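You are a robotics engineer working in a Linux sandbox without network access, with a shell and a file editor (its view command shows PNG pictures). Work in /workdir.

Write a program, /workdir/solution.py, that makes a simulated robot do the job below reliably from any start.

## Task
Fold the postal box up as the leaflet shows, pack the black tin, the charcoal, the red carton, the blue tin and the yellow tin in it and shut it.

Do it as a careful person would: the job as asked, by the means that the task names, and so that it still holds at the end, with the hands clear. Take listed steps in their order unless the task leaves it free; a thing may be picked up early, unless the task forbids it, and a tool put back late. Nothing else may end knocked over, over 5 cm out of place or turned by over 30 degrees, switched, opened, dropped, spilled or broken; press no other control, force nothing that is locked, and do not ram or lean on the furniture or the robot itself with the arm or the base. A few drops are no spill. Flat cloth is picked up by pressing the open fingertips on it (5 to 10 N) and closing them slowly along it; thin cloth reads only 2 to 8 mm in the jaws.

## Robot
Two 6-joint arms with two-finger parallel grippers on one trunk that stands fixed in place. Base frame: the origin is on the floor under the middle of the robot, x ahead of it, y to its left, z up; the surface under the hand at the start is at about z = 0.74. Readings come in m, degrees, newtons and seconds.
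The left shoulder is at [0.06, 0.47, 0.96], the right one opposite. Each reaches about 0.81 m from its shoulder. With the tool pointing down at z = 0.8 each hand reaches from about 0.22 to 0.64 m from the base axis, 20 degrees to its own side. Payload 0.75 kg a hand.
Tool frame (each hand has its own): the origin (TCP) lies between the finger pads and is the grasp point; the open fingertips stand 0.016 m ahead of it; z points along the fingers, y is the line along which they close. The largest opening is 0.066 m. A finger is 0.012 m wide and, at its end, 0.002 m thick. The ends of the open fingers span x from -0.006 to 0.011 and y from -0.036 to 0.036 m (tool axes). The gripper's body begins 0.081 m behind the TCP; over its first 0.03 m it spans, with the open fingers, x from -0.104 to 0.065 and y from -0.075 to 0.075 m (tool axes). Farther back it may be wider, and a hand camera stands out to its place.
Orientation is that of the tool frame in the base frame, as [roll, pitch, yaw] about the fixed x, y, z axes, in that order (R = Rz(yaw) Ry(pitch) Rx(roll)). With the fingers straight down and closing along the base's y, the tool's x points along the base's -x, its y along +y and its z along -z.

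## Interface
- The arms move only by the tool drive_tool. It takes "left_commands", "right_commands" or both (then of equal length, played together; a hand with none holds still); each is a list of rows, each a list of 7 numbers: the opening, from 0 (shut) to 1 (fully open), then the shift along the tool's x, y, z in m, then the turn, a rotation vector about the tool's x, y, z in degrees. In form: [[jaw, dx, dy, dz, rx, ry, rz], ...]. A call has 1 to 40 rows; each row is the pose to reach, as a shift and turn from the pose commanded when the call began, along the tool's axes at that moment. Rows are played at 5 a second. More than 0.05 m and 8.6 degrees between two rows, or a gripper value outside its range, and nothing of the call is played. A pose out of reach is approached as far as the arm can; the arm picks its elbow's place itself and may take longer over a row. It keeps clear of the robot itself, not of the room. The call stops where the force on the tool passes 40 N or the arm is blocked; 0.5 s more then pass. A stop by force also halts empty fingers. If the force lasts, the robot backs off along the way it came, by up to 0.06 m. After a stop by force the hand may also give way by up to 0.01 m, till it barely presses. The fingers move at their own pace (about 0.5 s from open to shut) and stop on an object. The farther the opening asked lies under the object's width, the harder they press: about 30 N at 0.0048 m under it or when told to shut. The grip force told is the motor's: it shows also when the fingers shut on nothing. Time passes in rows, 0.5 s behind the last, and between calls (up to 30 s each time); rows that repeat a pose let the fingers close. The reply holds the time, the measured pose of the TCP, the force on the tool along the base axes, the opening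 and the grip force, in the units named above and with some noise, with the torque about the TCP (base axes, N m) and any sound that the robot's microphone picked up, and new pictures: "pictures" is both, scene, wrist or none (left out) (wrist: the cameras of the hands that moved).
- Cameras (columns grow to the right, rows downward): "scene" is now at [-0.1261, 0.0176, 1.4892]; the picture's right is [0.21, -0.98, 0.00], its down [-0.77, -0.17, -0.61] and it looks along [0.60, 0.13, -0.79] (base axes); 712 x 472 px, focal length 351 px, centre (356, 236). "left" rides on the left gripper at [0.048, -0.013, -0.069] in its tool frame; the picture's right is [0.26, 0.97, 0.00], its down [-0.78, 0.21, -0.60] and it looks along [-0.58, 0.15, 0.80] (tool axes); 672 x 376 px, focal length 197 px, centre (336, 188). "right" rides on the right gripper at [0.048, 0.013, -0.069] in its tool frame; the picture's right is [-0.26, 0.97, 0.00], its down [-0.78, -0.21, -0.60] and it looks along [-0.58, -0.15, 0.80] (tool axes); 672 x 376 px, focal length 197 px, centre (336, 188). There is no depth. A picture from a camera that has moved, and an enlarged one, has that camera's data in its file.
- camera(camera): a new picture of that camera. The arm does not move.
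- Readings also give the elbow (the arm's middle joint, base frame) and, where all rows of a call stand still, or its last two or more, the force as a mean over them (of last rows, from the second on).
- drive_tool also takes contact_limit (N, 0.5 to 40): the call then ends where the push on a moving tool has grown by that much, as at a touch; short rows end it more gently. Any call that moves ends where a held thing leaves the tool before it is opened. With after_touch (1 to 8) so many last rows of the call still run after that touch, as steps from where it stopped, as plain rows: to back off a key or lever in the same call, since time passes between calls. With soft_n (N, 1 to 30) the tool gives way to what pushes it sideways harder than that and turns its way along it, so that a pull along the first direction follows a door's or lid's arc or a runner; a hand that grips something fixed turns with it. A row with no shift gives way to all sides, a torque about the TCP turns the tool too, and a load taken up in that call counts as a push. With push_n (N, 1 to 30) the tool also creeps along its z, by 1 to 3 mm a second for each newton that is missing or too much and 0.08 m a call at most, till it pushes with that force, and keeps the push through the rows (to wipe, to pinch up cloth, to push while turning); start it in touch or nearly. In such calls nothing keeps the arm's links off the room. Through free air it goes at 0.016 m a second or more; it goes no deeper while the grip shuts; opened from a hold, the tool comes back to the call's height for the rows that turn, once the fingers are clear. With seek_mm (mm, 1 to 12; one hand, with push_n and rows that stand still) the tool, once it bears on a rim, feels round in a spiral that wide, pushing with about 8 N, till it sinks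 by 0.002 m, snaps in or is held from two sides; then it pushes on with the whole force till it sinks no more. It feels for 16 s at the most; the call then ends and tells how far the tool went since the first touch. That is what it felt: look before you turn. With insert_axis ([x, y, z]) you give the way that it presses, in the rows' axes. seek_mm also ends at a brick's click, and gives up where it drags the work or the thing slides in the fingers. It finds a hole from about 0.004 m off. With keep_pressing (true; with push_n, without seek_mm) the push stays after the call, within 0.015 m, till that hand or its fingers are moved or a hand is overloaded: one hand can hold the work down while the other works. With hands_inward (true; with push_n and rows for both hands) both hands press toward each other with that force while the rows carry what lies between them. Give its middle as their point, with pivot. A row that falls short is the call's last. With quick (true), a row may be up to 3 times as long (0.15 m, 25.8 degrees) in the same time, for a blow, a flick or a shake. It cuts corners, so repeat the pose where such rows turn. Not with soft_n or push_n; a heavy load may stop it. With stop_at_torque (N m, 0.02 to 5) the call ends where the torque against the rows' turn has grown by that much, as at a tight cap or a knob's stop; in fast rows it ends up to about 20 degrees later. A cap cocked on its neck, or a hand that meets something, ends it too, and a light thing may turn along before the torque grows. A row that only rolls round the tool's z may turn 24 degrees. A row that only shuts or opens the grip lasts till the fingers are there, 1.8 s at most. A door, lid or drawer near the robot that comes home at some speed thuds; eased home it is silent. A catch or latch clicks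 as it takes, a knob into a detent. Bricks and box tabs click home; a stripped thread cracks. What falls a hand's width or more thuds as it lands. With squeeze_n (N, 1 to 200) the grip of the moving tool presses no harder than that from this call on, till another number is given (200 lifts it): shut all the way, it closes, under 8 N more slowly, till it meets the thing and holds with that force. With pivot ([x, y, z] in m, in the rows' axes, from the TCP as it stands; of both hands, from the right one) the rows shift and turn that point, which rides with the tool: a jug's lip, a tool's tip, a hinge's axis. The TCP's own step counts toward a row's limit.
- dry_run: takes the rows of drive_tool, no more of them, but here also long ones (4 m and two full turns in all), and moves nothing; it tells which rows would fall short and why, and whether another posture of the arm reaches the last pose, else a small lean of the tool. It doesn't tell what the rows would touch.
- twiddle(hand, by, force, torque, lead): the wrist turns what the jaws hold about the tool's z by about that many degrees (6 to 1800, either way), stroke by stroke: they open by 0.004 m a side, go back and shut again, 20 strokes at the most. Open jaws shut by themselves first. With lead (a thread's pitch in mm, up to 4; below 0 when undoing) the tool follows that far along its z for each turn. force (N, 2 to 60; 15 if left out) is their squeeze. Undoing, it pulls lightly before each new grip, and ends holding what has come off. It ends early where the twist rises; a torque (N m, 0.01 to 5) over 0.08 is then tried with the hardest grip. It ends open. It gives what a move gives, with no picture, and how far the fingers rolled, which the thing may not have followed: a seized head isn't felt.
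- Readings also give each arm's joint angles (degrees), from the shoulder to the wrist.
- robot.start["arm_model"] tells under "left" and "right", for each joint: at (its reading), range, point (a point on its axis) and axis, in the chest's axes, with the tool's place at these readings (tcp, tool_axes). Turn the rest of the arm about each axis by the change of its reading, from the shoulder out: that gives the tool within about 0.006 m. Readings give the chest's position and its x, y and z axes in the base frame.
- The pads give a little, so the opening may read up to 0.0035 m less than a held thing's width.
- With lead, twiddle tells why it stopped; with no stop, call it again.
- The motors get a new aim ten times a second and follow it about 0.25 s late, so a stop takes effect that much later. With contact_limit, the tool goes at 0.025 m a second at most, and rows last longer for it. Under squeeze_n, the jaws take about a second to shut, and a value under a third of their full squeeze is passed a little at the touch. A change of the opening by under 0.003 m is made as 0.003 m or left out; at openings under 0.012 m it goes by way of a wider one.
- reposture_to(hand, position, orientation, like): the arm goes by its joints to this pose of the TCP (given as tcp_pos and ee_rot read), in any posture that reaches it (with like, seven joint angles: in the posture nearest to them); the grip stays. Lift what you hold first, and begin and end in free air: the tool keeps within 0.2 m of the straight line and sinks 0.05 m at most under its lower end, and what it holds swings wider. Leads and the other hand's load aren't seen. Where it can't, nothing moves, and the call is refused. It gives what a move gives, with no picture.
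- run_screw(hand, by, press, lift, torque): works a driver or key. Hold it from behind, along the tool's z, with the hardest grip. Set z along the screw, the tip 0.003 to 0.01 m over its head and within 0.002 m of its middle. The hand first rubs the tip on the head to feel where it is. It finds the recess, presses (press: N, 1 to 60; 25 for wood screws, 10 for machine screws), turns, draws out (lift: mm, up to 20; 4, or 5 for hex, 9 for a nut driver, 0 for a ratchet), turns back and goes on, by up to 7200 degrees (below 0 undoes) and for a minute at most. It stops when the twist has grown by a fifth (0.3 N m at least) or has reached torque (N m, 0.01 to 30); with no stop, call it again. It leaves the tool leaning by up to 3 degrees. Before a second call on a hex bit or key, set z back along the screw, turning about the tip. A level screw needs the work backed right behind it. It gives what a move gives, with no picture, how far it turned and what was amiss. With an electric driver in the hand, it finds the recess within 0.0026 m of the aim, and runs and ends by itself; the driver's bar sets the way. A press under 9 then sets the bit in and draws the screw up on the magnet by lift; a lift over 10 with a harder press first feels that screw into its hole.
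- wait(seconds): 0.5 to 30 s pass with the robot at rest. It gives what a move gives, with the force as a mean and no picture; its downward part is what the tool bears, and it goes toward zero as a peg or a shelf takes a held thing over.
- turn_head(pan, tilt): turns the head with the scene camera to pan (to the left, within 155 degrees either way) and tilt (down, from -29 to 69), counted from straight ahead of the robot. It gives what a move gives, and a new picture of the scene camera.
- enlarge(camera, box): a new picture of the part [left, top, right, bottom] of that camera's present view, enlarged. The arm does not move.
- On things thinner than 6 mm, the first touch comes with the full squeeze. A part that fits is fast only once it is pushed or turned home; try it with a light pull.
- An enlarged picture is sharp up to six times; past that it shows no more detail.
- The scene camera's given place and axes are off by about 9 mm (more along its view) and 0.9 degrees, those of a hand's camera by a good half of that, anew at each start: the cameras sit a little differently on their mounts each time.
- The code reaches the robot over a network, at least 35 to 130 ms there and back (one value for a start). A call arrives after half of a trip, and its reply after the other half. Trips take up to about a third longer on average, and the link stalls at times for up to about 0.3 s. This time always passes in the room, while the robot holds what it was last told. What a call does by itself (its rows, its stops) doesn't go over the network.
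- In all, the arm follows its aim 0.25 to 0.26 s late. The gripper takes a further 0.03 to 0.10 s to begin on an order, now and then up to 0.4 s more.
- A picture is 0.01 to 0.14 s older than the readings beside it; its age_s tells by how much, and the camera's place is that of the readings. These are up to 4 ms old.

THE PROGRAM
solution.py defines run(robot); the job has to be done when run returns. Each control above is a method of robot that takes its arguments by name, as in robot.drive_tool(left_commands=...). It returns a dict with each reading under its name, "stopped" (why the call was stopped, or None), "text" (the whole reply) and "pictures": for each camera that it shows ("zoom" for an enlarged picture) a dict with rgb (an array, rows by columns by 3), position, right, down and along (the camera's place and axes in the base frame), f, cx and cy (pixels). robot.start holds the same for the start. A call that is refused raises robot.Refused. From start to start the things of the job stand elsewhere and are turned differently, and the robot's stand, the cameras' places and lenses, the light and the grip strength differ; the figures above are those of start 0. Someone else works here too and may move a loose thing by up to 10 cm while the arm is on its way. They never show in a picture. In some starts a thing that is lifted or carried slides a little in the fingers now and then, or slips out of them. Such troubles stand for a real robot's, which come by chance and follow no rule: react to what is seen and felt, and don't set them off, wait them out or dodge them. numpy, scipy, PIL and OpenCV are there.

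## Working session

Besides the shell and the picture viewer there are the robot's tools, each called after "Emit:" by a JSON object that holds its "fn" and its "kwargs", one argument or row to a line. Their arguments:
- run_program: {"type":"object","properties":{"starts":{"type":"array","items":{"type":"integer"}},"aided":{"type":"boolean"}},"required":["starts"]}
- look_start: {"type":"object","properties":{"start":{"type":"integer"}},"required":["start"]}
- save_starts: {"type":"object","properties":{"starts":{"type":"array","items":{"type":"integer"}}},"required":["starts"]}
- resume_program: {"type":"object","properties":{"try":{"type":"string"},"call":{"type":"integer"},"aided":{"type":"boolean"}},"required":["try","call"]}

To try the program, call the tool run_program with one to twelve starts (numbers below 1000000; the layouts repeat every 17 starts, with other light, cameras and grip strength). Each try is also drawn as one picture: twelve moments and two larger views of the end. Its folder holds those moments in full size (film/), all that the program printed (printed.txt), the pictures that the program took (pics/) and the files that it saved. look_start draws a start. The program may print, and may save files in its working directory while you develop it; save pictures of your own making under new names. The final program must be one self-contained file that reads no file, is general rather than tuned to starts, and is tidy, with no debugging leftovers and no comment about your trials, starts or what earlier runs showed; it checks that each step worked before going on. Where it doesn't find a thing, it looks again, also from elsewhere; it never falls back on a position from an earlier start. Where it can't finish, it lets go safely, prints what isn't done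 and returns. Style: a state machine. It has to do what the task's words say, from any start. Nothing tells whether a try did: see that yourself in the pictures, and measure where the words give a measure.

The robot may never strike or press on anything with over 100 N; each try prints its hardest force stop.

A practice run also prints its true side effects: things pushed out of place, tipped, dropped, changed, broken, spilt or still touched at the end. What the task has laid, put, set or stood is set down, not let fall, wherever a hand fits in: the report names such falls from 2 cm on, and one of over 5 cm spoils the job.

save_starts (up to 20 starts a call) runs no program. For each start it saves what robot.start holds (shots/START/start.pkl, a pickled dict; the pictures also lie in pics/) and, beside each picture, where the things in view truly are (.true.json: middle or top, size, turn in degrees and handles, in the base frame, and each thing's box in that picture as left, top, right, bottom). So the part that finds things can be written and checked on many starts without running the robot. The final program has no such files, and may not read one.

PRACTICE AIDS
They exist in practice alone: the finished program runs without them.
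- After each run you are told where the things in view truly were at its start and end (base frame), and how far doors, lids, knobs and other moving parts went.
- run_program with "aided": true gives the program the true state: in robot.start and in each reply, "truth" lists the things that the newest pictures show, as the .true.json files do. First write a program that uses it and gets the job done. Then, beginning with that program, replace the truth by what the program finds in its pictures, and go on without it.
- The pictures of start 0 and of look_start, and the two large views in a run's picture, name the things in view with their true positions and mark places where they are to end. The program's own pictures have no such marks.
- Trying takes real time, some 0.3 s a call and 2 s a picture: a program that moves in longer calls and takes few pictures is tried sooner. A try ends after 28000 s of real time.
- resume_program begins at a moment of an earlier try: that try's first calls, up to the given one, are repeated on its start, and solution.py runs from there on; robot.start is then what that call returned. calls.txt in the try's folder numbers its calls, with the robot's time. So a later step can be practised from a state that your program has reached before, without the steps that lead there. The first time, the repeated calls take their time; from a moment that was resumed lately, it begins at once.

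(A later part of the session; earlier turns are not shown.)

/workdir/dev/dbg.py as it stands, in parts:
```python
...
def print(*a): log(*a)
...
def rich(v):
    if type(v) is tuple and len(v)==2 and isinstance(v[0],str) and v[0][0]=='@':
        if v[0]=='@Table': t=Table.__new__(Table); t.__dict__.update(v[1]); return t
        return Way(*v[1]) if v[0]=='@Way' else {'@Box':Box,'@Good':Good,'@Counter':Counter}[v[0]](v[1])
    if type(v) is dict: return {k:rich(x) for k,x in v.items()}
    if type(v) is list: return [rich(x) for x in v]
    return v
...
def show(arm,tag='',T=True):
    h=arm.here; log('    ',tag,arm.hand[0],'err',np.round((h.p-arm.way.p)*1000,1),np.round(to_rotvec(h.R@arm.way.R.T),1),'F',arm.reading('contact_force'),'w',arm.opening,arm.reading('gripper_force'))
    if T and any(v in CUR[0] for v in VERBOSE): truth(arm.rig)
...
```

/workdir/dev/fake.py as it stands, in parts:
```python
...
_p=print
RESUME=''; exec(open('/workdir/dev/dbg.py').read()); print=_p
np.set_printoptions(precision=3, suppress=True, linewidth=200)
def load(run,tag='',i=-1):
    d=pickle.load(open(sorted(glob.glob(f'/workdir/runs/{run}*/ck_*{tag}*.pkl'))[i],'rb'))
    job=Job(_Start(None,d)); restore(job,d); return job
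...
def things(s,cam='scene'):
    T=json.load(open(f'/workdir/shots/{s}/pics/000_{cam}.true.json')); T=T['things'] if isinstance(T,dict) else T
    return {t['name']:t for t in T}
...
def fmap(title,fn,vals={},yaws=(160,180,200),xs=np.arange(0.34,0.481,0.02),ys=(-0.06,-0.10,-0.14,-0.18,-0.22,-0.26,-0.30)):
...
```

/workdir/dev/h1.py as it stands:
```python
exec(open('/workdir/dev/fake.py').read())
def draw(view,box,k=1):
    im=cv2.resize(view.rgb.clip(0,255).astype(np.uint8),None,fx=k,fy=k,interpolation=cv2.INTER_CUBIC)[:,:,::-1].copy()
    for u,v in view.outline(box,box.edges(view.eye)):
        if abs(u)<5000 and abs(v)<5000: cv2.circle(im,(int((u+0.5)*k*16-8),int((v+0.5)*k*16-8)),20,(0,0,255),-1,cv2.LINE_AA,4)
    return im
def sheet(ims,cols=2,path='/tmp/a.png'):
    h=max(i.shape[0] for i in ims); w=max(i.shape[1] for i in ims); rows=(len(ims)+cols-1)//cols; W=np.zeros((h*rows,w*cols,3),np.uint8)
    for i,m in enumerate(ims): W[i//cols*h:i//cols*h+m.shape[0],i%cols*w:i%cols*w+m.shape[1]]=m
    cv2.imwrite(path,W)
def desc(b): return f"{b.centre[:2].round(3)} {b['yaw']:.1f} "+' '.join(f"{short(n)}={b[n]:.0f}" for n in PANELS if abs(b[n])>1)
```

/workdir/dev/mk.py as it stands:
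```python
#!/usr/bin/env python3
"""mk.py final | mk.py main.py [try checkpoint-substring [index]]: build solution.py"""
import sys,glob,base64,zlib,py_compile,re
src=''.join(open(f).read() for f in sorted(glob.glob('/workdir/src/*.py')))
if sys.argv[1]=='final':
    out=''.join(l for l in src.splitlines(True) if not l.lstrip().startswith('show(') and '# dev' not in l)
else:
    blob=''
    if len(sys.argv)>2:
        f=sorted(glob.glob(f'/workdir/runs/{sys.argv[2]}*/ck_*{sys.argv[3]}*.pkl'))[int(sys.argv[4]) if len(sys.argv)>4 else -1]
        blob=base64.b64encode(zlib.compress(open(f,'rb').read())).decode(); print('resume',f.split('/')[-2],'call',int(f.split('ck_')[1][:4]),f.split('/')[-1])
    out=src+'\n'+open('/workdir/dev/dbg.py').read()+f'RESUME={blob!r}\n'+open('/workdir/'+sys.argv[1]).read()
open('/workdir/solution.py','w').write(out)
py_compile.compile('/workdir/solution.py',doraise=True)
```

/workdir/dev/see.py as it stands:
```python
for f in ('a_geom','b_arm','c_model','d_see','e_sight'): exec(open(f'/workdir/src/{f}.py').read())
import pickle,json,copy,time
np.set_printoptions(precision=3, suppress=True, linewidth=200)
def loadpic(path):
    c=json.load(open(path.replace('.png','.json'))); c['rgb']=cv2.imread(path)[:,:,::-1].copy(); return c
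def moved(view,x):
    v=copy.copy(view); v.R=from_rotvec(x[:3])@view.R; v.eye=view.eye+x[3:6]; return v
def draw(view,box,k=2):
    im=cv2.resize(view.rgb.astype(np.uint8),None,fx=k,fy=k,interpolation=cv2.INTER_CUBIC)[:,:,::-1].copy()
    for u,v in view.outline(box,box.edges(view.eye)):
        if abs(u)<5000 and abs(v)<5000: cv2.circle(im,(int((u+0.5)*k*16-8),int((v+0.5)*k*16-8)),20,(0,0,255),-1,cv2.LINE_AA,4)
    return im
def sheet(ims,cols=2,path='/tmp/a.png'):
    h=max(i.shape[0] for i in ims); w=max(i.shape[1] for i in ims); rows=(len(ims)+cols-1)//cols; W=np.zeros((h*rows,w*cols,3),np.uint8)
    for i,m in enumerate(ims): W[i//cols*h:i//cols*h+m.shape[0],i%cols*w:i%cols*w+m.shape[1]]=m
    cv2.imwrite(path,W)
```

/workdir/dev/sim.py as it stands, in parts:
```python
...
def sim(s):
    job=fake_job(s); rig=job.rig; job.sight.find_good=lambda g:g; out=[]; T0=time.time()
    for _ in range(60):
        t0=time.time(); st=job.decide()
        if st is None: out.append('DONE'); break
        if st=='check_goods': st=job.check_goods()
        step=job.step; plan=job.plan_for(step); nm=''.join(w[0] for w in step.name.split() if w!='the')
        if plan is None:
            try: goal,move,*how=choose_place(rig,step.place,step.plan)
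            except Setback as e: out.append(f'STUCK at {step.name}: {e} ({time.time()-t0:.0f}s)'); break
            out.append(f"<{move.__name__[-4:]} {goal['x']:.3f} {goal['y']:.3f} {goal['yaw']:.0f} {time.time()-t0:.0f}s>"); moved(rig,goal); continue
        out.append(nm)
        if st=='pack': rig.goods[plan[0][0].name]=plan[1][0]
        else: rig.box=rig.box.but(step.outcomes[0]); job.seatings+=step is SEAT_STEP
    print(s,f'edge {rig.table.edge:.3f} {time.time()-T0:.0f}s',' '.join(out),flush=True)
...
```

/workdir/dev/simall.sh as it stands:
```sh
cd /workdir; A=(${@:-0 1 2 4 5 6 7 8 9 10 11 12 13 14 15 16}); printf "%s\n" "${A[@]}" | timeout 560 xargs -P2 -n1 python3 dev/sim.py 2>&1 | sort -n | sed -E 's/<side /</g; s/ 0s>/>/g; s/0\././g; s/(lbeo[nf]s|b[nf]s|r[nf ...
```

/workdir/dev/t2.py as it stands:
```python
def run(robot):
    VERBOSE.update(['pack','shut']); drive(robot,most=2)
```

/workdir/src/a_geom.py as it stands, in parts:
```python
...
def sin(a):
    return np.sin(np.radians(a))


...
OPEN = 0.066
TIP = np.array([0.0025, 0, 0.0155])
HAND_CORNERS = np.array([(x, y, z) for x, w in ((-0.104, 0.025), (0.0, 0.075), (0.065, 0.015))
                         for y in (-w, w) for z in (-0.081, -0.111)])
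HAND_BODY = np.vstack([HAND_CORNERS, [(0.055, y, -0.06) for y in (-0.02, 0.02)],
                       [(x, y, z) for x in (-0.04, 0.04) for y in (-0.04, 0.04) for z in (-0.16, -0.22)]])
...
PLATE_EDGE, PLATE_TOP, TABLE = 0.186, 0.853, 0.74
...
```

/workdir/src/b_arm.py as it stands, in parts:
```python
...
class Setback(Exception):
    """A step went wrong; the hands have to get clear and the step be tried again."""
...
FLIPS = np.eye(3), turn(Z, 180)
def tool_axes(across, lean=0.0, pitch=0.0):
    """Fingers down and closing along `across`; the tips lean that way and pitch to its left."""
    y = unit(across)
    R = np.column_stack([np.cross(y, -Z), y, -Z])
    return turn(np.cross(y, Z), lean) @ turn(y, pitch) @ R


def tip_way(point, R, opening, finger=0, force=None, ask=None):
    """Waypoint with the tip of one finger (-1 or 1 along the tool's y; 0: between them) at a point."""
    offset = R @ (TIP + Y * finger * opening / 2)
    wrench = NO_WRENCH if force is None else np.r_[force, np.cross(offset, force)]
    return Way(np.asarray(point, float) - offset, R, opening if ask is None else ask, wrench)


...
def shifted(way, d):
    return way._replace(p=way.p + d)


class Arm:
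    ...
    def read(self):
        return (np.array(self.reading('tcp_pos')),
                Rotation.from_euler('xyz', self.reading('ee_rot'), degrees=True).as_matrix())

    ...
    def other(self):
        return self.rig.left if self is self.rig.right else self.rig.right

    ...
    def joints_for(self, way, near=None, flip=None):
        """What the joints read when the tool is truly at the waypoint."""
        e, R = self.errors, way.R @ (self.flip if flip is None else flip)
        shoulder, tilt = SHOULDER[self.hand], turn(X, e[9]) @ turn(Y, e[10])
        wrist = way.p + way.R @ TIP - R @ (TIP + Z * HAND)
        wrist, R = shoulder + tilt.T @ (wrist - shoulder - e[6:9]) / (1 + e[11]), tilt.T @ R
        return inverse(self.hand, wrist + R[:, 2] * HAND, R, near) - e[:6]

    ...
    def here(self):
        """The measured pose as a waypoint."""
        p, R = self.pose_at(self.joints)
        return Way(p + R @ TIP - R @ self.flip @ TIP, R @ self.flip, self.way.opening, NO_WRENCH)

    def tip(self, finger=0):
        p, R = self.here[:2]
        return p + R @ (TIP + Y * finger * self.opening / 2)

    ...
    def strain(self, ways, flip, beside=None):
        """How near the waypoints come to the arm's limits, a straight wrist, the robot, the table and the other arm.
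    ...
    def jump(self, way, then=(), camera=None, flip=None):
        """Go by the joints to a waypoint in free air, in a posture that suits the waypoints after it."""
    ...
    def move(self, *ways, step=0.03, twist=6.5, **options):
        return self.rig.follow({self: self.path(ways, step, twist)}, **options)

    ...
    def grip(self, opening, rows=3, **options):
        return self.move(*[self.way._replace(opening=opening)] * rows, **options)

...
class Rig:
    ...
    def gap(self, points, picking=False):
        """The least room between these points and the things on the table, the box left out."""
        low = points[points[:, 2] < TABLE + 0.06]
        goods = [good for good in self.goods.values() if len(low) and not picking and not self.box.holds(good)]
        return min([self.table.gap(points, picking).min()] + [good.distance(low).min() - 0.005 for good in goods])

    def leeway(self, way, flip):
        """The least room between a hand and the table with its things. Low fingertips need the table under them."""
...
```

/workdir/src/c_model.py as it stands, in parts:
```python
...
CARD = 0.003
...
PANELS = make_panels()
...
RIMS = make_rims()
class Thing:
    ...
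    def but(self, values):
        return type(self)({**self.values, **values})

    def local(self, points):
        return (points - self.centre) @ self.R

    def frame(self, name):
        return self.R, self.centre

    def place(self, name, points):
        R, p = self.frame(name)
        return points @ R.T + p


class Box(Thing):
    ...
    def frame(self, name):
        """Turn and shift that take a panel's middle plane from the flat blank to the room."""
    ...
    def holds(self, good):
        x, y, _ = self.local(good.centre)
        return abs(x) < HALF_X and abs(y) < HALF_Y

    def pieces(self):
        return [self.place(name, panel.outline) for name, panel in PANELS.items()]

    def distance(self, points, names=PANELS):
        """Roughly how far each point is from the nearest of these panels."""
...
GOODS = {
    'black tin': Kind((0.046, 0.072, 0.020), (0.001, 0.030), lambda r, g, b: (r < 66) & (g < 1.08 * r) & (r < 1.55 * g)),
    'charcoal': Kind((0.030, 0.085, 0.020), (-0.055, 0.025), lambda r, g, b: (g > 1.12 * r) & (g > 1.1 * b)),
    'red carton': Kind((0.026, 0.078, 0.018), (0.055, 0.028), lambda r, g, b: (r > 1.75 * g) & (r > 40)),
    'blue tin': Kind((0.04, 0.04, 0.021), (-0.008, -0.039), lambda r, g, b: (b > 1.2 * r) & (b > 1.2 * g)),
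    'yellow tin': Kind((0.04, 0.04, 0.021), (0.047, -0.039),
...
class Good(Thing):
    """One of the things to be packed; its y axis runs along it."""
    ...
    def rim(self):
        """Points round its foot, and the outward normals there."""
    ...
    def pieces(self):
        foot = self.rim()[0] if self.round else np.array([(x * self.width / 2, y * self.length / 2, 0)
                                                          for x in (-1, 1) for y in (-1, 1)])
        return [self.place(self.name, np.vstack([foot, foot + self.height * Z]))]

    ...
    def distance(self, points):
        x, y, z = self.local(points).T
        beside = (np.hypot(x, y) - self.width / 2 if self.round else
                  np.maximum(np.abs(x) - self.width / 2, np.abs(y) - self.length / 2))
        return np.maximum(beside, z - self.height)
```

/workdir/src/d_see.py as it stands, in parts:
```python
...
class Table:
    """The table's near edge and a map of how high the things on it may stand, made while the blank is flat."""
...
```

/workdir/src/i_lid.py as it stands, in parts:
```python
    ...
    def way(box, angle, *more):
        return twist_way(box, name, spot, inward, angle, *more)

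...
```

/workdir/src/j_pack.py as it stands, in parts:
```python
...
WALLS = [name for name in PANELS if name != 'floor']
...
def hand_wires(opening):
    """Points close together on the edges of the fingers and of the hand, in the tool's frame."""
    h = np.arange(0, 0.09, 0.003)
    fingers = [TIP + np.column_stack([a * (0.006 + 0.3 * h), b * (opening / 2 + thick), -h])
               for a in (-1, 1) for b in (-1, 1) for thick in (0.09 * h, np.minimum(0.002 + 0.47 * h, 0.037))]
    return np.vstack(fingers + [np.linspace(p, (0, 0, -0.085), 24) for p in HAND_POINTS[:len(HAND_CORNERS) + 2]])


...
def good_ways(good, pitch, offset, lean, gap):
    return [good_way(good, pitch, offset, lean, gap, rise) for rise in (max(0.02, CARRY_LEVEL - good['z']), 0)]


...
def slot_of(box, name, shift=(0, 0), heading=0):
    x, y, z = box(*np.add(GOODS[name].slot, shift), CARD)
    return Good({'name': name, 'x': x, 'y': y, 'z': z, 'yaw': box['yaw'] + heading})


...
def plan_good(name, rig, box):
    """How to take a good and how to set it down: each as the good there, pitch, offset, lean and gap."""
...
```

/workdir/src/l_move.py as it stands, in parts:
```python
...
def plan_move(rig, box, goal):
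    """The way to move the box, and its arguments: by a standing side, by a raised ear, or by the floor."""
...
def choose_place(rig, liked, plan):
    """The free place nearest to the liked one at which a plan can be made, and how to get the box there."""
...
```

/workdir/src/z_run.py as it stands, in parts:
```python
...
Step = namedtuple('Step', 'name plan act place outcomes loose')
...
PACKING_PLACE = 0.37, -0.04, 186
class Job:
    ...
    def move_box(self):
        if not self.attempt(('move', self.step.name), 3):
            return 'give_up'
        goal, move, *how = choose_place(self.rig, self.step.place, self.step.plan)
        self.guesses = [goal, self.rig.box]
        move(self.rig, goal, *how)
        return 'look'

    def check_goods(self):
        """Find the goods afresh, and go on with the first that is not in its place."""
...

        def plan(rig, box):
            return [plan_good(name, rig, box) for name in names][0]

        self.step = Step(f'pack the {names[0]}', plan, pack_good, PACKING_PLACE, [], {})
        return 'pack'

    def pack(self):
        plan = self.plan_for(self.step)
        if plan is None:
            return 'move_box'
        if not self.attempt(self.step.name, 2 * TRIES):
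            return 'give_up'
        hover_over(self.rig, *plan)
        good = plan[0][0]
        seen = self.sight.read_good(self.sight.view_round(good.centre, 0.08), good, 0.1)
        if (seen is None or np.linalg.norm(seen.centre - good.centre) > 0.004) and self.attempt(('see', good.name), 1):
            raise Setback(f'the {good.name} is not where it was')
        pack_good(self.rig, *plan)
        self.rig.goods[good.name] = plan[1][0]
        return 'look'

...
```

```bash
cd /workdir && cat > /tmp/x.py <<'E'
exec(open('/workdir/dev/h1.py').read())
job=load('075_start14','0455'); s=job.sight; box=job.rig.box; rig=job.rig
print(rig.left.errors.round(3)); print(rig.right.errors.round(3)); print(rig.table.edge)
for n in GOODS:
    fmap(n,lambda b: plan_good(n,rig,b),{k:box[k] for k in PANELS},yaws=(170,186,200),xs=np.arange(0.34,0.421,0.02),ys=(-0.03,-0.05,-0.08,-0.1))
def room(b):
    outline = box.local(np.vstack([box.place(name, rim[0][::2]) for name, rim in RIMS.items()]))
    corners = b.place('floor', PANELS['floor'].outline)
    if min(rig.gap(b.place('floor', outline)), corners[:, 0].min() - rig.table.edge + 0.012)<0.008: raise Setback('x')
fmap('room',room,{k:box[k] for k in PANELS},yaws=(170,186,200),xs=np.arange(0.34,0.421,0.02),ys=(-0.03,-0.05,-0.08,-0.1))
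fmap('move',lambda b: plan_move(rig,box,b),{k:box[k] for k in PANELS},yaws=(170,186,200),xs=np.arange(0.34,0.421,0.02),ys=(-0.03,-0.05,-0.08,-0.1))
E
python3 /tmp/x.py
```

```text
[ 0.385  0.101  0.006 -0.53   0.379 -0.414  0.013 -0.014 -0.002 -0.003 -0.125 -0.011 -0.3   -0.068  0.035 -0.004 -0.004 -0.001]
[-0.173  0.151  0.202 -0.782 -2.434  1.661 -0.    -0.001 -0.002 -0.115 -0.301 -0.01  -0.26   0.781  0.094  0.001 -0.006 -0.004]
0.2520000000000001
black tin  x= [0.34 0.36 0.38 0.4  0.42] (170, 186, 200)
  y=-0.03 .....   .....   .....
  y=-0.05 .....   .....   .....
  y=-0.08 .....   .....   .....
  y=-0.10 .....   .....   .....
  248 ms each
charcoal  x= [0.34 0.36 0.38 0.4  0.42] (170, 186, 200)
  y=-0.03 .....   .....   .....
  y=-0.05 .....   .....   .....
  y=-0.08 .....   .....   .....
  y=-0.10 .....   .....   .....
  236 ms each
red carton  x= [0.34 0.36 0.38 0.4  0.42] (170, 186, 200)
  y=-0.03 .....   .....   .....
  y=-0.05 .....   .....   .....
  y=-0.08 .....   .....   .....
  y=-0.10 .....   .....   .....
  254 ms each
blue tin  x= [0.34 0.36 0.38 0.4  0.42] (170, 186, 200)
  y=-0.03 .....   .....   .....
  y=-0.05 .....   .....   .....
  y=-0.08 .....   .....   .....
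  y=-0.10 .....   .....   .....
  411 ms each
yellow tin  x= [0.34 0.36 0.38 0.4  0.42] (170, 186, 200)
  y=-0.03 .....   .....   .....
  y=-0.05 .....   .....   .....
  y=-0.08 .....   .....   .....
  y=-0.10 .....   .....   .....
  384 ms each
room  x= [0.34 0.36 0.38 0.4  0.42] (170, 186, 200)
  y=-0.03 -----   -----   -----
  y=-0.05 -###-   -##--   -----
  y=-0.08 -####   -####   --###
  y=-0.10 -####   -####   --###
  0 ms each
move  x= [0.34 0.36 0.38 0.4  0.42] (170, 186, 200)
  y=-0.03 #####   #####   #####
  y=-0.05 #####   #####   #####
  y=-0.08 #####   #####   #####
  y=-0.10 #####   #####   #####
  5 ms each
```

```bash
cd /workdir && cat > /tmp/x.py <<'E'
exec(open('/workdir/dev/h1.py').read())
job=load('075_start14','0455'); s=job.sight; box=job.rig.box; rig=job.rig
b=box.but({'x':0.37,'y':-0.05,'yaw':180})
for n in ('black tin','blue tin'):
  for pitch in (0,10,20,30):
    for g in (slot_of(b,n),rig.goods[n].but({'yaw':180})):
        ways=good_ways(g,pitch,0,0,0.006)
        for f in FLIPS:
            P=ways[-1].p + hand_wires(ways[-1].opening) @ (ways[-1].R @ f).T
            print(n,pitch,g.centre,'box',round(b.distance(P,WALLS).min()*1000,1),'strain',round(rig.left.strain(ways,f),1),'leeway',round(rig.leeway(ways[-1],f)*1000,1),rig.left.joints_for(ways[-1],None,f).round())
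E
python3 /tmp/x.py
```

```text
black tin 0 [ 0.369 -0.08   0.743] box 30.9 strain 23.8 leeway 72.5 [ 61.  78.  11.   1.  90. 151.]
black tin 0 [ 0.369 -0.08   0.743] box 35.4 strain 23.8 leeway 72.5 [ 61.  78.  11.   1.  90. -28.]
black tin 0 [0.549 0.119 0.748] box 58.3 strain 19.5 leeway -19.5 [ 35.  64.  39.   1.  77. 126.]
black tin 0 [0.549 0.119 0.748] box 57.9 strain 1.2 leeway -19.5 [ 35.  66.  36.   1.  78. -54.]
black tin 10 [ 0.369 -0.08   0.743] box 33.7 strain -5.1 leeway 53.6 [ 59.  63.  42.   6.  66. 148.]
black tin 10 [ 0.369 -0.08   0.743] box 40.8 strain -1.7 leeway 60.4 [ 59.  65.  39.   6.  67. -32.]
black tin 10 [0.549 0.119 0.748] box 73.5 strain 18.9 leeway -18.9 [ 32.  58.  52.  10.  64. 119.]
black tin 10 [0.549 0.119 0.748] box 73.3 strain 18.9 leeway -18.9 [ 32.  59.  51.  10.  65. -61.]
black tin 20 [ 0.369 -0.08   0.743] box 18.0 strain -12.8 leeway 32.3 [ 57.  56.  59.  15.  48. 140.]
black tin 20 [ 0.369 -0.08   0.743] box 26.2 strain -12.0 leeway 45.6 [ 57.  56.  58.  15.  49. -40.]
black tin 20 [0.549 0.119 0.748] box 80.6 strain 18.3 leeway -18.3 [ 28.  54.  61.  22.  56. 109.]
black tin 20 [0.549 0.119 0.748] box 85.4 strain 18.3 leeway -18.3 [ 29.  55.  60.  21.  56. -71.]
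black tin 30 [ 0.369 -0.08   0.743] box 4.9 strain -9.3 leeway 9.3 [ 55.  52.  71.  30.  35. 125.]
black tin 30 [ 0.369 -0.08   0.743] box 7.6 strain -16.4 leeway 28.8 [ 55.  52.  70.  29.  36. -54.]
black tin 30 [0.549 0.119 0.748] box 84.5 strain 17.7 leeway -17.7 [25. 53. 68. 36. 51. 95.]
black tin 30 [0.549 0.119 0.748] box 89.3 strain 17.7 leeway -17.7 [ 26.  53.  67.  36.  51. -84.]
blue tin 0 [ 0.378 -0.011  0.743] box 15.7 strain -11.9 leeway 38.0 [ 56.  57.  55.   1.  68. 147.]
blue tin 0 [ 0.378 -0.011  0.743] box 11.0 strain -10.8 leeway 38.0 [ 57.  58.  53.   1.  69. -33.]
blue tin 0 [0.347 0.162 0.748] box 83.8 strain 19.5 leeway -19.5 [ 46.  30. 107.   1.  42. 137.]
blue tin 0 [0.347 0.162 0.748] box 62.8 strain 19.5 leeway -19.5 [ 47.  31. 106.   1.  43. -42.]
blue tin 10 [ 0.378 -0.011  0.743] box 6.7 strain -18.4 leeway 32.0 [ 54.  50.  69.   8.  53. 141.]
blue tin 10 [ 0.378 -0.011  0.743] box 2.3 strain -17.7 leeway 32.0 [ 54.  51.  67.   8.  53. -39.]
blue tin 10 [0.347 0.162 0.748] box 100.3 strain 18.9 leeway -18.9 [ 42.  27. 114.  14.  32. 122.]
blue tin 10 [0.347 0.162 0.748] box 86.7 strain 18.9 leeway -18.9 [ 43.  27. 113.  14.  33. -57.]
blue tin 20 [ 0.378 -0.011  0.743] box -1.1 strain -22.6 leeway 26.5 [ 52.  46.  80.  20.  40. 129.]
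blue tin 20 [ 0.378 -0.011  0.743] box -1.2 strain -22.2 leeway 26.5 [ 52.  46.  78.  19.  40. -50.]
blue tin 20 [0.347 0.162 0.748] box 116.6 strain 18.3 leeway -18.3 [ 38.  26. 120.  38.  26.  97.]
blue tin 20 [0.347 0.162 0.748] box 101.1 strain 18.3 leeway -18.3 [ 39.  26. 119.  37.  26. -82.]
blue tin 30 [ 0.378 -0.011  0.743] box -1.4 strain -9.3 leeway 9.3 [ 49.  44.  88.  40.  30. 109.]
blue tin 30 [ 0.378 -0.011  0.743] box -1.4 strain -15.6 leeway 15.6 [ 50.  44.  87.  39.  31. -70.]
blue tin 30 [0.347 0.162 0.748] box 122.2 strain 17.7 leeway -17.7 [ 34.  26. 124.  67.  27.  64.]
blue tin 30 [0.347 0.162 0.748] box 111.0 strain 17.7 leeway -17.7 [  34.   26.  124.   66.   27. -114.]
```

```bash
cd /workdir && python3 - <<'E'
p='dev/dbg.py'; s=open(p).read()
s=s.replace("t.__dict__.update(v[1]); return t","t.__dict__.update(v[1]); t.height=np.where(t.height<0.05,Table.LOW,t.height); return t")
open(p,'w').write(s)
E
cat > /tmp/x.py <<'E'
exec(open('/workdir/dev/h1.py').read())
for s in range(17):
    o=[]
    for n in GOODS:
        for cam in ('scene','left','right'):
            if n in things(s,cam): t=things(s,cam)[n]; break
        yaw=t['yaw']+(90 if t['size'][0]>t['size'][1]+.005 else 0)
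        o.append(f"{t['centre'][0]:.3f},{t['centre'][1]:.3f}"+(f",{(yaw+90)%180-90:.0f}" if 'blue' not in n and 'yellow' not in n else ''))
    print(s,'  '.join(o))
E
python3 /tmp/x.py
```

```text
0 0.518,0.158,11  0.443,0.153,3  0.378,0.149,-3  0.311,0.180  0.286,0.108
1 0.525,0.188,7  0.450,0.187,0  0.385,0.186,-7  0.320,0.222  0.290,0.152
2 0.576,0.196,6  0.501,0.197,-1  0.436,0.198,-8  0.371,0.235  0.340,0.165
3 0.546,0.134,6  0.471,0.135,-1  0.406,0.135,-8  0.342,0.172  0.311,0.103
4 0.571,0.110,10  0.496,0.107,2  0.431,0.104,-4  0.365,0.137  0.338,0.065
5 0.530,0.088,9  0.455,0.085,2  0.390,0.083,-5  0.324,0.116  0.296,0.045
6 0.544,0.149,8  0.469,0.147,1  0.404,0.146,-6  0.338,0.181  0.309,0.110
7 0.550,0.144,12  0.475,0.137,4  0.411,0.132,-2  0.343,0.162  0.319,0.090
8 0.599,0.057,7  0.524,0.057,-1  0.459,0.058,-7  0.394,0.094  0.364,0.024
9 0.529,0.053,12  0.454,0.047,4  0.389,0.041,-2  0.322,0.072  0.298,-0.001
10 0.521,0.119,-2  0.447,0.130,-9  0.383,0.140,-16  0.324,0.186  0.284,0.121
11 0.517,0.104,9  0.442,0.102,2  0.377,0.099,-5  0.311,0.133  0.283,0.062
12 0.574,0.159,14  0.500,0.149,7  0.435,0.141,0  0.366,0.168  0.345,0.095
13 0.552,0.141,8  0.477,0.140,0  0.412,0.139,-6  0.346,0.173  0.318,0.103
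14 0.544,0.130,5  0.469,0.133,-2  0.404,0.135,-9  0.340,0.173  0.308,0.104
15 0.551,0.138,5  0.476,0.141,-2  0.411,0.143,-9  0.348,0.181  0.315,0.112
16 0.552,0.134,1  0.478,0.142,-6  0.413,0.148,-13  0.352,0.191  0.315,0.124
```

```bash
cd /workdir && cat > src/j_pack.py <<'E'


# ------------------------------------------------------------------- packing
# The left hand grips each good across its width and sets it down in its place, where the wings and the flap pass it.

CARRY_LEVEL = TABLE + 0.057
RELEASE = 0.006
WALLS = [name for name in PANELS if name != 'floor']
SLOT_SHIFTS = (0, 0), (-0.004, 0), (0.004, 0), (0, -0.004), (-0.008, 0), (0.008, 0)
ROUND_GRIPS = (0, 0), (8, 0), (14, 0), (19, 0)
LONG_GRIPS = (0, 0), (10, 0), (20, 0), (26, 0.006), (30, 0.01), (30, 0.018), (35, 0.01), (25, 0.024), (35, 0.02)

# How the hand stands at a good: pitched along it, shifted from its middle, leaning across it, and open wider by the gap.
Grip = namedtuple('Grip', 'good flip pitch offset lean gap')


def hand_wires(opening):
    """Points close together on the edges of the fingers and of the hand, in the tool's frame."""
    h = np.arange(0, 0.09, 0.003)
    fingers = [TIP + np.column_stack([a * (0.006 + 0.3 * h), b * (opening / 2 + thick), -h])
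               for a in (-1, 1) for b in (-1, 1) for thick in (0.09 * h, np.minimum(0.002 + 0.47 * h, 0.037))]
    return np.vstack(fingers + [np.linspace(p, (0, 0, -0.085), 24) for p in HAND_BODY[:len(HAND_CORNERS) + 2]])


def grip_ways(grip):
    """The open fingers over a good and round it."""
    good = grip.good
    opening = min(OPEN, good.width + grip.gap)
    height = 0.003 + 0.006 * sin(grip.pitch) + 0.4 * opening * abs(sin(grip.lean))
    low = tip_way(good(0, -grip.offset, height), tool_axes(good.x, grip.lean, grip.pitch), opening)._replace(picking=True)
    return [shifted(low, max(0.02, CARRY_LEVEL - good['z']) * Z), low]


def hand_fits(rig, box, goods, grip):
    """Whether the hand gets into this grip without touching the box or these goods."""
    ways = grip_ways(grip)
    if rig.left.strain(ways[::-1], grip.flip) > 0:
        return False
    points = ways[-1].p + hand_wires(ways[-1].opening) @ (ways[-1].R @ grip.flip).T
    return all(good.distance(points).min() > 0.0015 for good in goods) and box.distance(points, WALLS).min() > 0.0015


def slot_of(box, name, shift=(0, 0), heading=0):
    x, y, z = box(*np.add(GOODS[name].slot, shift), CARD)
    return Good({'name': name, 'x': x, 'y': y, 'z': z, 'yaw': box['yaw'] + heading})


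def in_place(box, good):
    """Whether a good lies on the floor, near its place and clear of the walls."""
    x, y, _ = box.local(good.pieces()[0]).T
    return (np.linalg.norm(good.centre - slot_of(box, good.name).centre) < 0.014
            and np.abs(x).max() < 0.084 and -0.066 < y.min() and y.max() < 0.078)


def carried(good, box, goal):
    """A good as it lies once the box, with what is in it, has been moved to the goal."""
    if not box.holds(good):
        return good
    x, y, z = goal(*box.local(good.centre))
    return good.but({'x': x, 'y': y, 'z': z, 'yaw': good['yaw'] + goal['yaw'] - box['yaw']})


def ways_to_take(rig, good):
    """The grips with which a good can be picked up where it lies; the hand leans only if it has to."""
    others = [other for other in rig.goods.values() if other is not good]
    yaws = (180, 200, 160, 220, 135, 250, 110) if good.round else [90 + (good['yaw'] - 90) % 180 + a for a in (0, 180)]
    for lean in (0, -6, -12, -17, 8):
        takes = []
        for (pitch, offset), flip in itertools.product(ROUND_GRIPS if good.round else LONG_GRIPS, FLIPS):
            grips = (Grip(good.but({'yaw': yaw}), flip, pitch, offset, lean, gap)
                     for gap in (0.02, 0.012, 0.006) if gap * abs(lean) < 0.21 for yaw in yaws)
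            takes += itertools.islice((grip for grip in grips if hand_fits(rig, rig.box, others, grip)), 1)
        if takes:
            return takes
    raise Setback(f'the {good.name} is out of reach')


def plan_good(takes, rig, box):
    """How to take a good and how to set it down."""
    name = takes[0].good.name
    others = [carried(other, rig.box, box) for other in rig.goods.values() if other.name != name]
    headings = (0, 15, -15) if takes[0].good.round else (0,)
    for shift, take, more, heading in itertools.product(SLOT_SHIFTS, takes, (0, -5), headings):
        put = take._replace(good=slot_of(box, name, shift, heading), lean=take.lean + more, gap=RELEASE)
        if hand_fits(rig, box, others, put):
            return take, put
    raise Setback(f'the place of the {name} is out of reach')


def hover_over(rig, take, put):
    """Bring the hand near a good, but not between it and the head's camera."""
    ways = grip_ways(take) + grip_ways(put)
    for shift in (0.045 * Z + 0.04 * Y, 0.02 * Z, 0 * Z):
        if rig.left.strain([shifted(ways[0], shift)], take.flip) <= 0:
            return rig.left.jump(shifted(ways[0], shift), ways, flip=take.flip)


def pack_good(rig, take, put):
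    arm, good = rig.left, take.good
    above, low = grip_ways(take)
    arm.move(arm.way._replace(opening=low.opening), above, above, shifted(low, 0.012 * Z), step=0.02)
    arm.move(low, low, step=0.005)
    show(arm, 'down')
    if arm.here.p[2] - low.p[2] > 0.006:
        raise Setback(f'a finger came down on the {good.name}')
    arm.grip(0, 5)
    show(arm, 'gripped')
    if not 0.014 < arm.opening < good.width + 0.008:
        raise Setback(f'the fingers missed the {good.name}')
    held = arm.opening
    over, down = (way._replace(opening=0) for way in grip_ways(put))
    try:
        arm.move(above._replace(opening=0), over, over, step=0.02, carrying=True)
        show(arm, 'over')
        if arm.opening < held - 0.004:
            raise Setback(f'the {good.name} slipped from the fingers')
        arm.move(shifted(down, 0.012 * Z), step=0.012, carrying=True)
        arm.move(shifted(down, -0.002 * Z), shifted(down, -0.002 * Z), step=0.004, carrying=True)
        show(arm, 'set')
    except Setback:
        if arm.opening < held - 0.004:
            rig.trail = [{arm: [shifted(arm.here, (CARRY_LEVEL + 0.03 - arm.tip()[2]) * Z), arm.here]}]
        raise
    arm.move(down)
    arm.grip(held + RELEASE + 0.002)
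    arm.shift(0.02 * Z, step=0.007)
    arm.move(over._replace(opening=arm.way.opening))
E
python3 - <<'E'
p='/workdir/src/z_run.py'; s=open(p).read()
s=s.replace("""
        def plan(rig, box):
            return [plan_good(name, rig, box) for name in names][0]

        self.step = Step(f'pack the {names[0]}', plan, pack_good, PACKING_PLACE, [], {})
        return 'pack'
""","""        self.step = Step(f'pack the {names[0]}', None, pack_good, PACKING_PLACE, [], {})
        takes = ways_to_take(self.rig, self.rig.goods[names[0]])
        self.step = self.step._replace(plan=partial(plan_good, takes))
        return 'pack'
""")
s=s.replace("good = plan[0][0]","good = plan[0].good").replace("self.rig.goods[good.name] = plan[1][0]","self.rig.goods[good.name] = plan[1].good")
s=s.replace("""        self.guesses = [goal, self.rig.box]
        move(self.rig, goal, *how)
""","""        self.guesses = [goal, rig.box]
        move(rig, goal, *how)
        rig.goods = {name: carried(good, rig.box, goal) for name, good in rig.goods.items()}
""").replace("""        goal, move, *how = choose_place(self.rig, self.step.place, self.step.plan)""","""        rig = self.rig
        goal, move, *how = choose_place(rig, self.step.place, self.step.plan)""")
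open(p,'w').write(s)
p='/workdir/dev/sim.py'; s=open(p).read()
s=s.replace("rig.goods[plan[0][0].name]=plan[1][0]","rig.goods[plan[0].good.name]=plan[1].good; t,u=plan; out[-1]+=f'({int(t.flip[0,0]<0)},{t.pitch},{t.offset*1000:.0f},{t.lean}/{u.lean})'")
s=s.replace("        if st=='check_goods': st=job.check_goods()\n","""        if st=='check_goods':
            try: st=job.check_goods()
            except Setback as e: out.append(f'STUCK {e}'); break
""")
open(p,'w').write(s)
E
bash dev/simall.sh
```

```text
0 edge .240 2s ffsu <.430 -.175 186> fnsu finbe finfe <.368 -.175 180> fifbe fiffe ffwu <.393 -.100 180> fiwd pth fbwu finw <.380 -.125 162> fifw <.393 -.125 174> ffi pth pbt(0,35,20,0/-5) <.368 -.037 186> pc(0,20,0,0/-5) prc(0,10,0,0/0) pbt(0,0,0,0/0) pyt(0,0,0,0/0) sl DONE
1 edge .240 3s <_ear .430 -.137 168 1s> fnsu <.380 -.150 162> ffsu <.368 -.150 180> finbe finfe fifbe <.343 -.150 180> fiffe <.393 -.150 180> ffwu <.393 -.100 180> fiwd pth fbwu finw fifw ffi pth pbt(1,30,10,0/-5) <.368 -.037 186> pc(0,20,0,0/-5) prc(0,10,0,0/0) pbt(0,0,0,0/0) pyt(0,0,0,0/0) sl DONE
2 edge .248 3s <_ear .430 -.137 168 1s> fnsu <.380 -.150 162> ffsu <.368 -.137 180> finbe finfe fifbe <.343 -.150 180> fiffe <.393 -.137 174> ffwu fiwd pth fbwu finw fifw ffi pth <.368 -.037 186> pbt(0,10,0,0/-5) pc(0,20,0,0/-5) prc(0,10,0,0/0) pbt(0,0,0,0/0) pyt(0,0,0,0/0) sl DONE
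4 edge .248 2s fnsu <.380 -.187 156 1s> ffsu <.368 -.200 180> finbe finfe fifbe fiffe ffwu <.393 -.100 180> fiwd pth fbwu finw fifw ffi pth pbt(1,30,10,0/-5) <.368 -.075 186> pc(1,26,6,0/-5) prc(0,20,0,0/0) pbt(0,0,0,0/-5) pyt(0,0,0,0/0) sl DONE
5 edge .240 5s <_ear .393 -.200 156 4s> ffsu <.443 -.187 186> fnsu finbe finfe <.368 -.200 180> fifbe fiffe ffwu <.393 -.100 180> fiwd pth fbwu finw fifw ffi pth pbt(1,30,10,0/-5) <.368 -.087 186> pc(0,25,24,0/-5) prc(0,20,0,0/0) pbt(0,8,0,0/0) pyt(0,0,0,0/0) sl DONE
6 edge .248 2s <_ear .443 -.175 180> fnsu <.380 -.162 162> ffsu <.368 -.187 180> finbe finfe fifbe fiffe ffwu <.393 -.100 180> fiwd pth fbwu finw fifw ffi pth pbt(1,30,10,0/-5) <.368 -.037 186> pc(0,20,0,0/-5) prc(0,10,0,0/0) pbt(0,0,0,0/0) pyt(0,0,0,0/0) sl DONE
7 edge .248 2s fnsu <.380 -.162 162 1s> ffsu <.368 -.200 180> finbe finfe fifbe fiffe ffwu <.393 -.100 180> fiwd pth fbwu finw fifw ffi pth pbt(1,30,10,0/-5) <.368 -.050 186> pc(0,20,0,0/-5) prc(0,10,0,0/0) pbt(0,0,0,0/0) pyt(0,0,0,0/0) sl DONE
8 edge .300 50s <_ear .443 -.212 186> fnsu <.430 -.225 150 5s> ffsu <.405 -.212 180> finbe finfe fifbe fiffe ffwu <.405 -.137 174 1s> fiwd pth fbwu finw fifw ffi pth <.405 -.112 180> pbt(0,30,18,-6/-6) STUCK at pack the charcoal: there is no room for the next fold (43s)
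9 edge .240 16s STUCK at bend the far side: there is no room for the next fold (16s)
10 edge .240 2s <_ear .443 -.175 180> fnsu <.380 -.162 162> ffsu <.368 -.200 180> finbe finfe fifbe fiffe ffwu <.393 -.100 180> fiwd pth fbwu finw <.380 -.125 162> fifw <.393 -.125 174> ffi pth <.368 -.062 186> pbt(0,20,0,0/0) pc(1,26,6,0/-5) prc(0,10,0,0/0) pbt(0,0,0,0/0) pyt(0,0,0,0/0) sl DONE
11 edge .240 1s ffsu <.443 -.187 186> fnsu finbe finfe <.368 -.200 180> fifbe fiffe ffwu <.393 -.100 180> fiwd pth fbwu finw fifw ffi pth pbt(1,30,10,0/-5) <.368 -.075 186> pc(1,26,6,0/-5) prc(0,20,0,0/0) pbt(0,0,0,0/-5) pyt(0,0,0,0/0) sl DONE
12 edge .248 2s <_ear .443 -.175 180> fnsu <.380 -.162 162> ffsu <.368 -.200 180> finbe finfe fifbe fiffe ffwu <.393 -.100 180> fiwd pth fbwu finw fifw ffi pth pbt(0,35,20,0/0) <.368 -.037 186> pc(0,20,0,0/-5) prc(0,10,0,0/0) pbt(0,0,0,0/0) pyt(0,0,0,0/0) sl DONE
13 edge .248 2s <_ear .443 -.175 180> fnsu <.380 -.162 162> ffsu <.368 -.200 180> finbe finfe fifbe fiffe ffwu <.393 -.100 180> fiwd pth fbwu finw fifw ffi pth pbt(1,30,10,0/-5) <.368 -.037 186> pc(0,20,0,0/-5) prc(0,10,0,0/0) pbt(0,0,0,0/0) pyt(0,0,0,0/0) sl DONE
14 edge .248 2s fnsu <.380 -.162 162> ffsu <.368 -.200 180> finbe finfe fifbe fiffe ffwu <.393 -.100 180> fiwd pth fbwu finw fifw ffi pth pbt(1,30,10,0/-5) <.368 -.037 186> pc(0,20,0,0/-5) prc(0,10,0,0/0) pbt(0,0,0,0/0) pyt(0,0,0,0/0) sl DONE
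15 edge .248 2s <_ear .443 -.175 180> fnsu <.380 -.162 162> ffsu <.368 -.187 180> finbe finfe fifbe fiffe ffwu <.393 -.100 180> fiwd pth fbwu finw fifw ffi pth pbt(1,30,10,0/-5) <.368 -.037 186> pc(0,20,0,0/-5) prc(0,10,0,0/0) pbt(0,0,0,0/0) pyt(0,0,0,0/0) sl DONE
16 edge .244 2s <_ear .443 -.175 180> fnsu <.380 -.162 162> ffsu <.368 -.200 180> finbe finfe fifbe fiffe ffwu <.393 -.100 180> fiwd pth fbwu finw fifw ffi pth pbt(1,30,10,0/-5) <.368 -.037 186> pc(0,20,0,0/-5) prc(0,10,0,0/0) pbt(0,0,0,0/0) pyt(0,0,0,0/0) sl DONE
```

```bash
cd /workdir && python3 dev/mk.py dev/t2.py 075_start14 0455
```

```text
resume 075_start14 call 455 ck_0455_decide.pkl
```

Emit:
{"fn": "resume_program", "kwargs": {
  "try": "075_start14",
  "call": 455,
  "aided": true
}}

```text
start 14: the program ran to its end; ended at 993 s after 160 calls; force stops 0; side effects: none; picture: runs/076_start14/film.png
truly, at the start (base frame, m): postal box middle [0.42, -0.142, 0.741], turned -168.0 degrees; black tin middle [0.544, 0.13, 0.758], turned -85.0 degrees; postal box inside top [0.421, -0.144, 0.743], turned -168.0 degrees; charcoal middle [0.469, 0.133, 0.758], turned -92.0 degrees; red carton middle [0.404, 0.135, 0.757], turned -99.0 degrees; blue tin middle [0.34, 0.173, 0.758], turned -92.0 degrees; yellow tin middle [0.308, 0.104, 0.758], turned -92.0 degrees; picture ledge middle [0.505, 0.272, 0.748], turned 0.0 degrees; easel upright middle [0.505, 0.363, 0.749], turned -90.0 degrees; top rail middle [0.35, 0.35, 0.746], turned -90.0 degrees; easel foot middle [0.5, 0.42, 0.766], turned -90.0 degrees; postal box right front ear middle [0.28, -0.063, 0.741], turned to -0.0 degrees (shut 90.0, open 0.0); postal box front wall middle [0.398, -0.039, 0.741],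 turned to -0.0 degrees (shut 90.0, open 0.0); postal box wall top middle [0.392, -0.012, 0.741], turned to -0.0 degrees (shut 90.0, open 0.0); postal box right side middle [0.302, -0.168, 0.741], turned to 0.0 degrees (shut 90.0, open 0.0); order board middle [0.424, 0.134, 0.744], turned -92.0 degrees
truly, at the end (base frame, m): postal box middle [0.382, -0.09, 0.741], turned 178.0 degrees; charcoal middle [0.435, -0.117, 0.753], turned -93.0 degrees; red carton middle [0.328, -0.115, 0.752], turned -93.0 degrees; blue tin middle [0.39, -0.048, 0.753], turned -95.0 degrees; yellow tin middle [0.336, -0.047, 0.753], turned -96.0 degrees; ledge peg middle [0.333, 0.49, 0.747], turned -90.0 degrees; wing nut middle [0.335, 0.542, 0.749], turned -90.0 degrees; top rail middle [0.35, 0.35, 0.746], turned -90.0 degrees; wing nut middle [0.335, 0.608, 0.749], turned -90.0 degrees; folded yellow painting shirt middle [0.46, -0.625, 0.771], turned -89.0 degrees; folded yellow painting shirt middle [0.47, -0.62, 0.75], turned -91.0 degrees; ledge peg middle [0.333, 0.66, 0.747], turned -90.0 degrees; easel foot middle [0.5, 0.42, 0.766], turned -90.0 degrees; weighted easel sole middle [0.485, 0.575, 0.754], turned -90.0 degrees; easel upright middle [0.505, 0.363, 0.749], turned -90.0 degrees; picture clamp middle [0.338, 0.733, 0.749], turned -90.0 degrees
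truly, parts that move: postal box right front ear turns from 90 (shut) to 0 (open) degrees: -0 at the start, -0 to 89.6 on the way, 89.6 at the end; postal box front wall turns from 90 (shut) to 0 (open) degrees: -0 at the start, -0 to 90 on the way, 89.4 at the end; postal box wall top turns from 90 (shut) to 0 (open) degrees: -0 at the start, -0 to 91.8 on the way, 91.7 at the end; postal box right side turns from 90 (shut) to 0 (open) degrees: 0 at the start, 0 to 89.6 on the way, 89.6 at the end; postal box lid flap turns from 90 (shut) to 0 (open) degrees: -7.2 at the start, -7.2 to 117.2 on the way, 85.3 at the end; postal box inner wall turns from 90 (shut) to 0 (open) degrees: 93.5 at the start, 87.4 to 94.5 on the way, 87.5 at the end; postal box left side turns from 90 (shut) to 0 (open) degrees: 89.1 at the start, 89 to 89.6 on the way, 89.6 at the end; postal box right back ear turns from 90 (shut) to 0 (open) degrees: 85 at the start, 84.6 to 90 on the way, 89.4 at the end
calls 615 t=993 last: shut the lid; again: {('move', 'fold in the near front ear'): 2, ('move', 'fold the inner wall down'): 2, 'press the tabs home': 2, 'pack the black tin': 2, ('see', 'black tin'): 2}
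   pack pack the black tin: the black tin is not where it was
```

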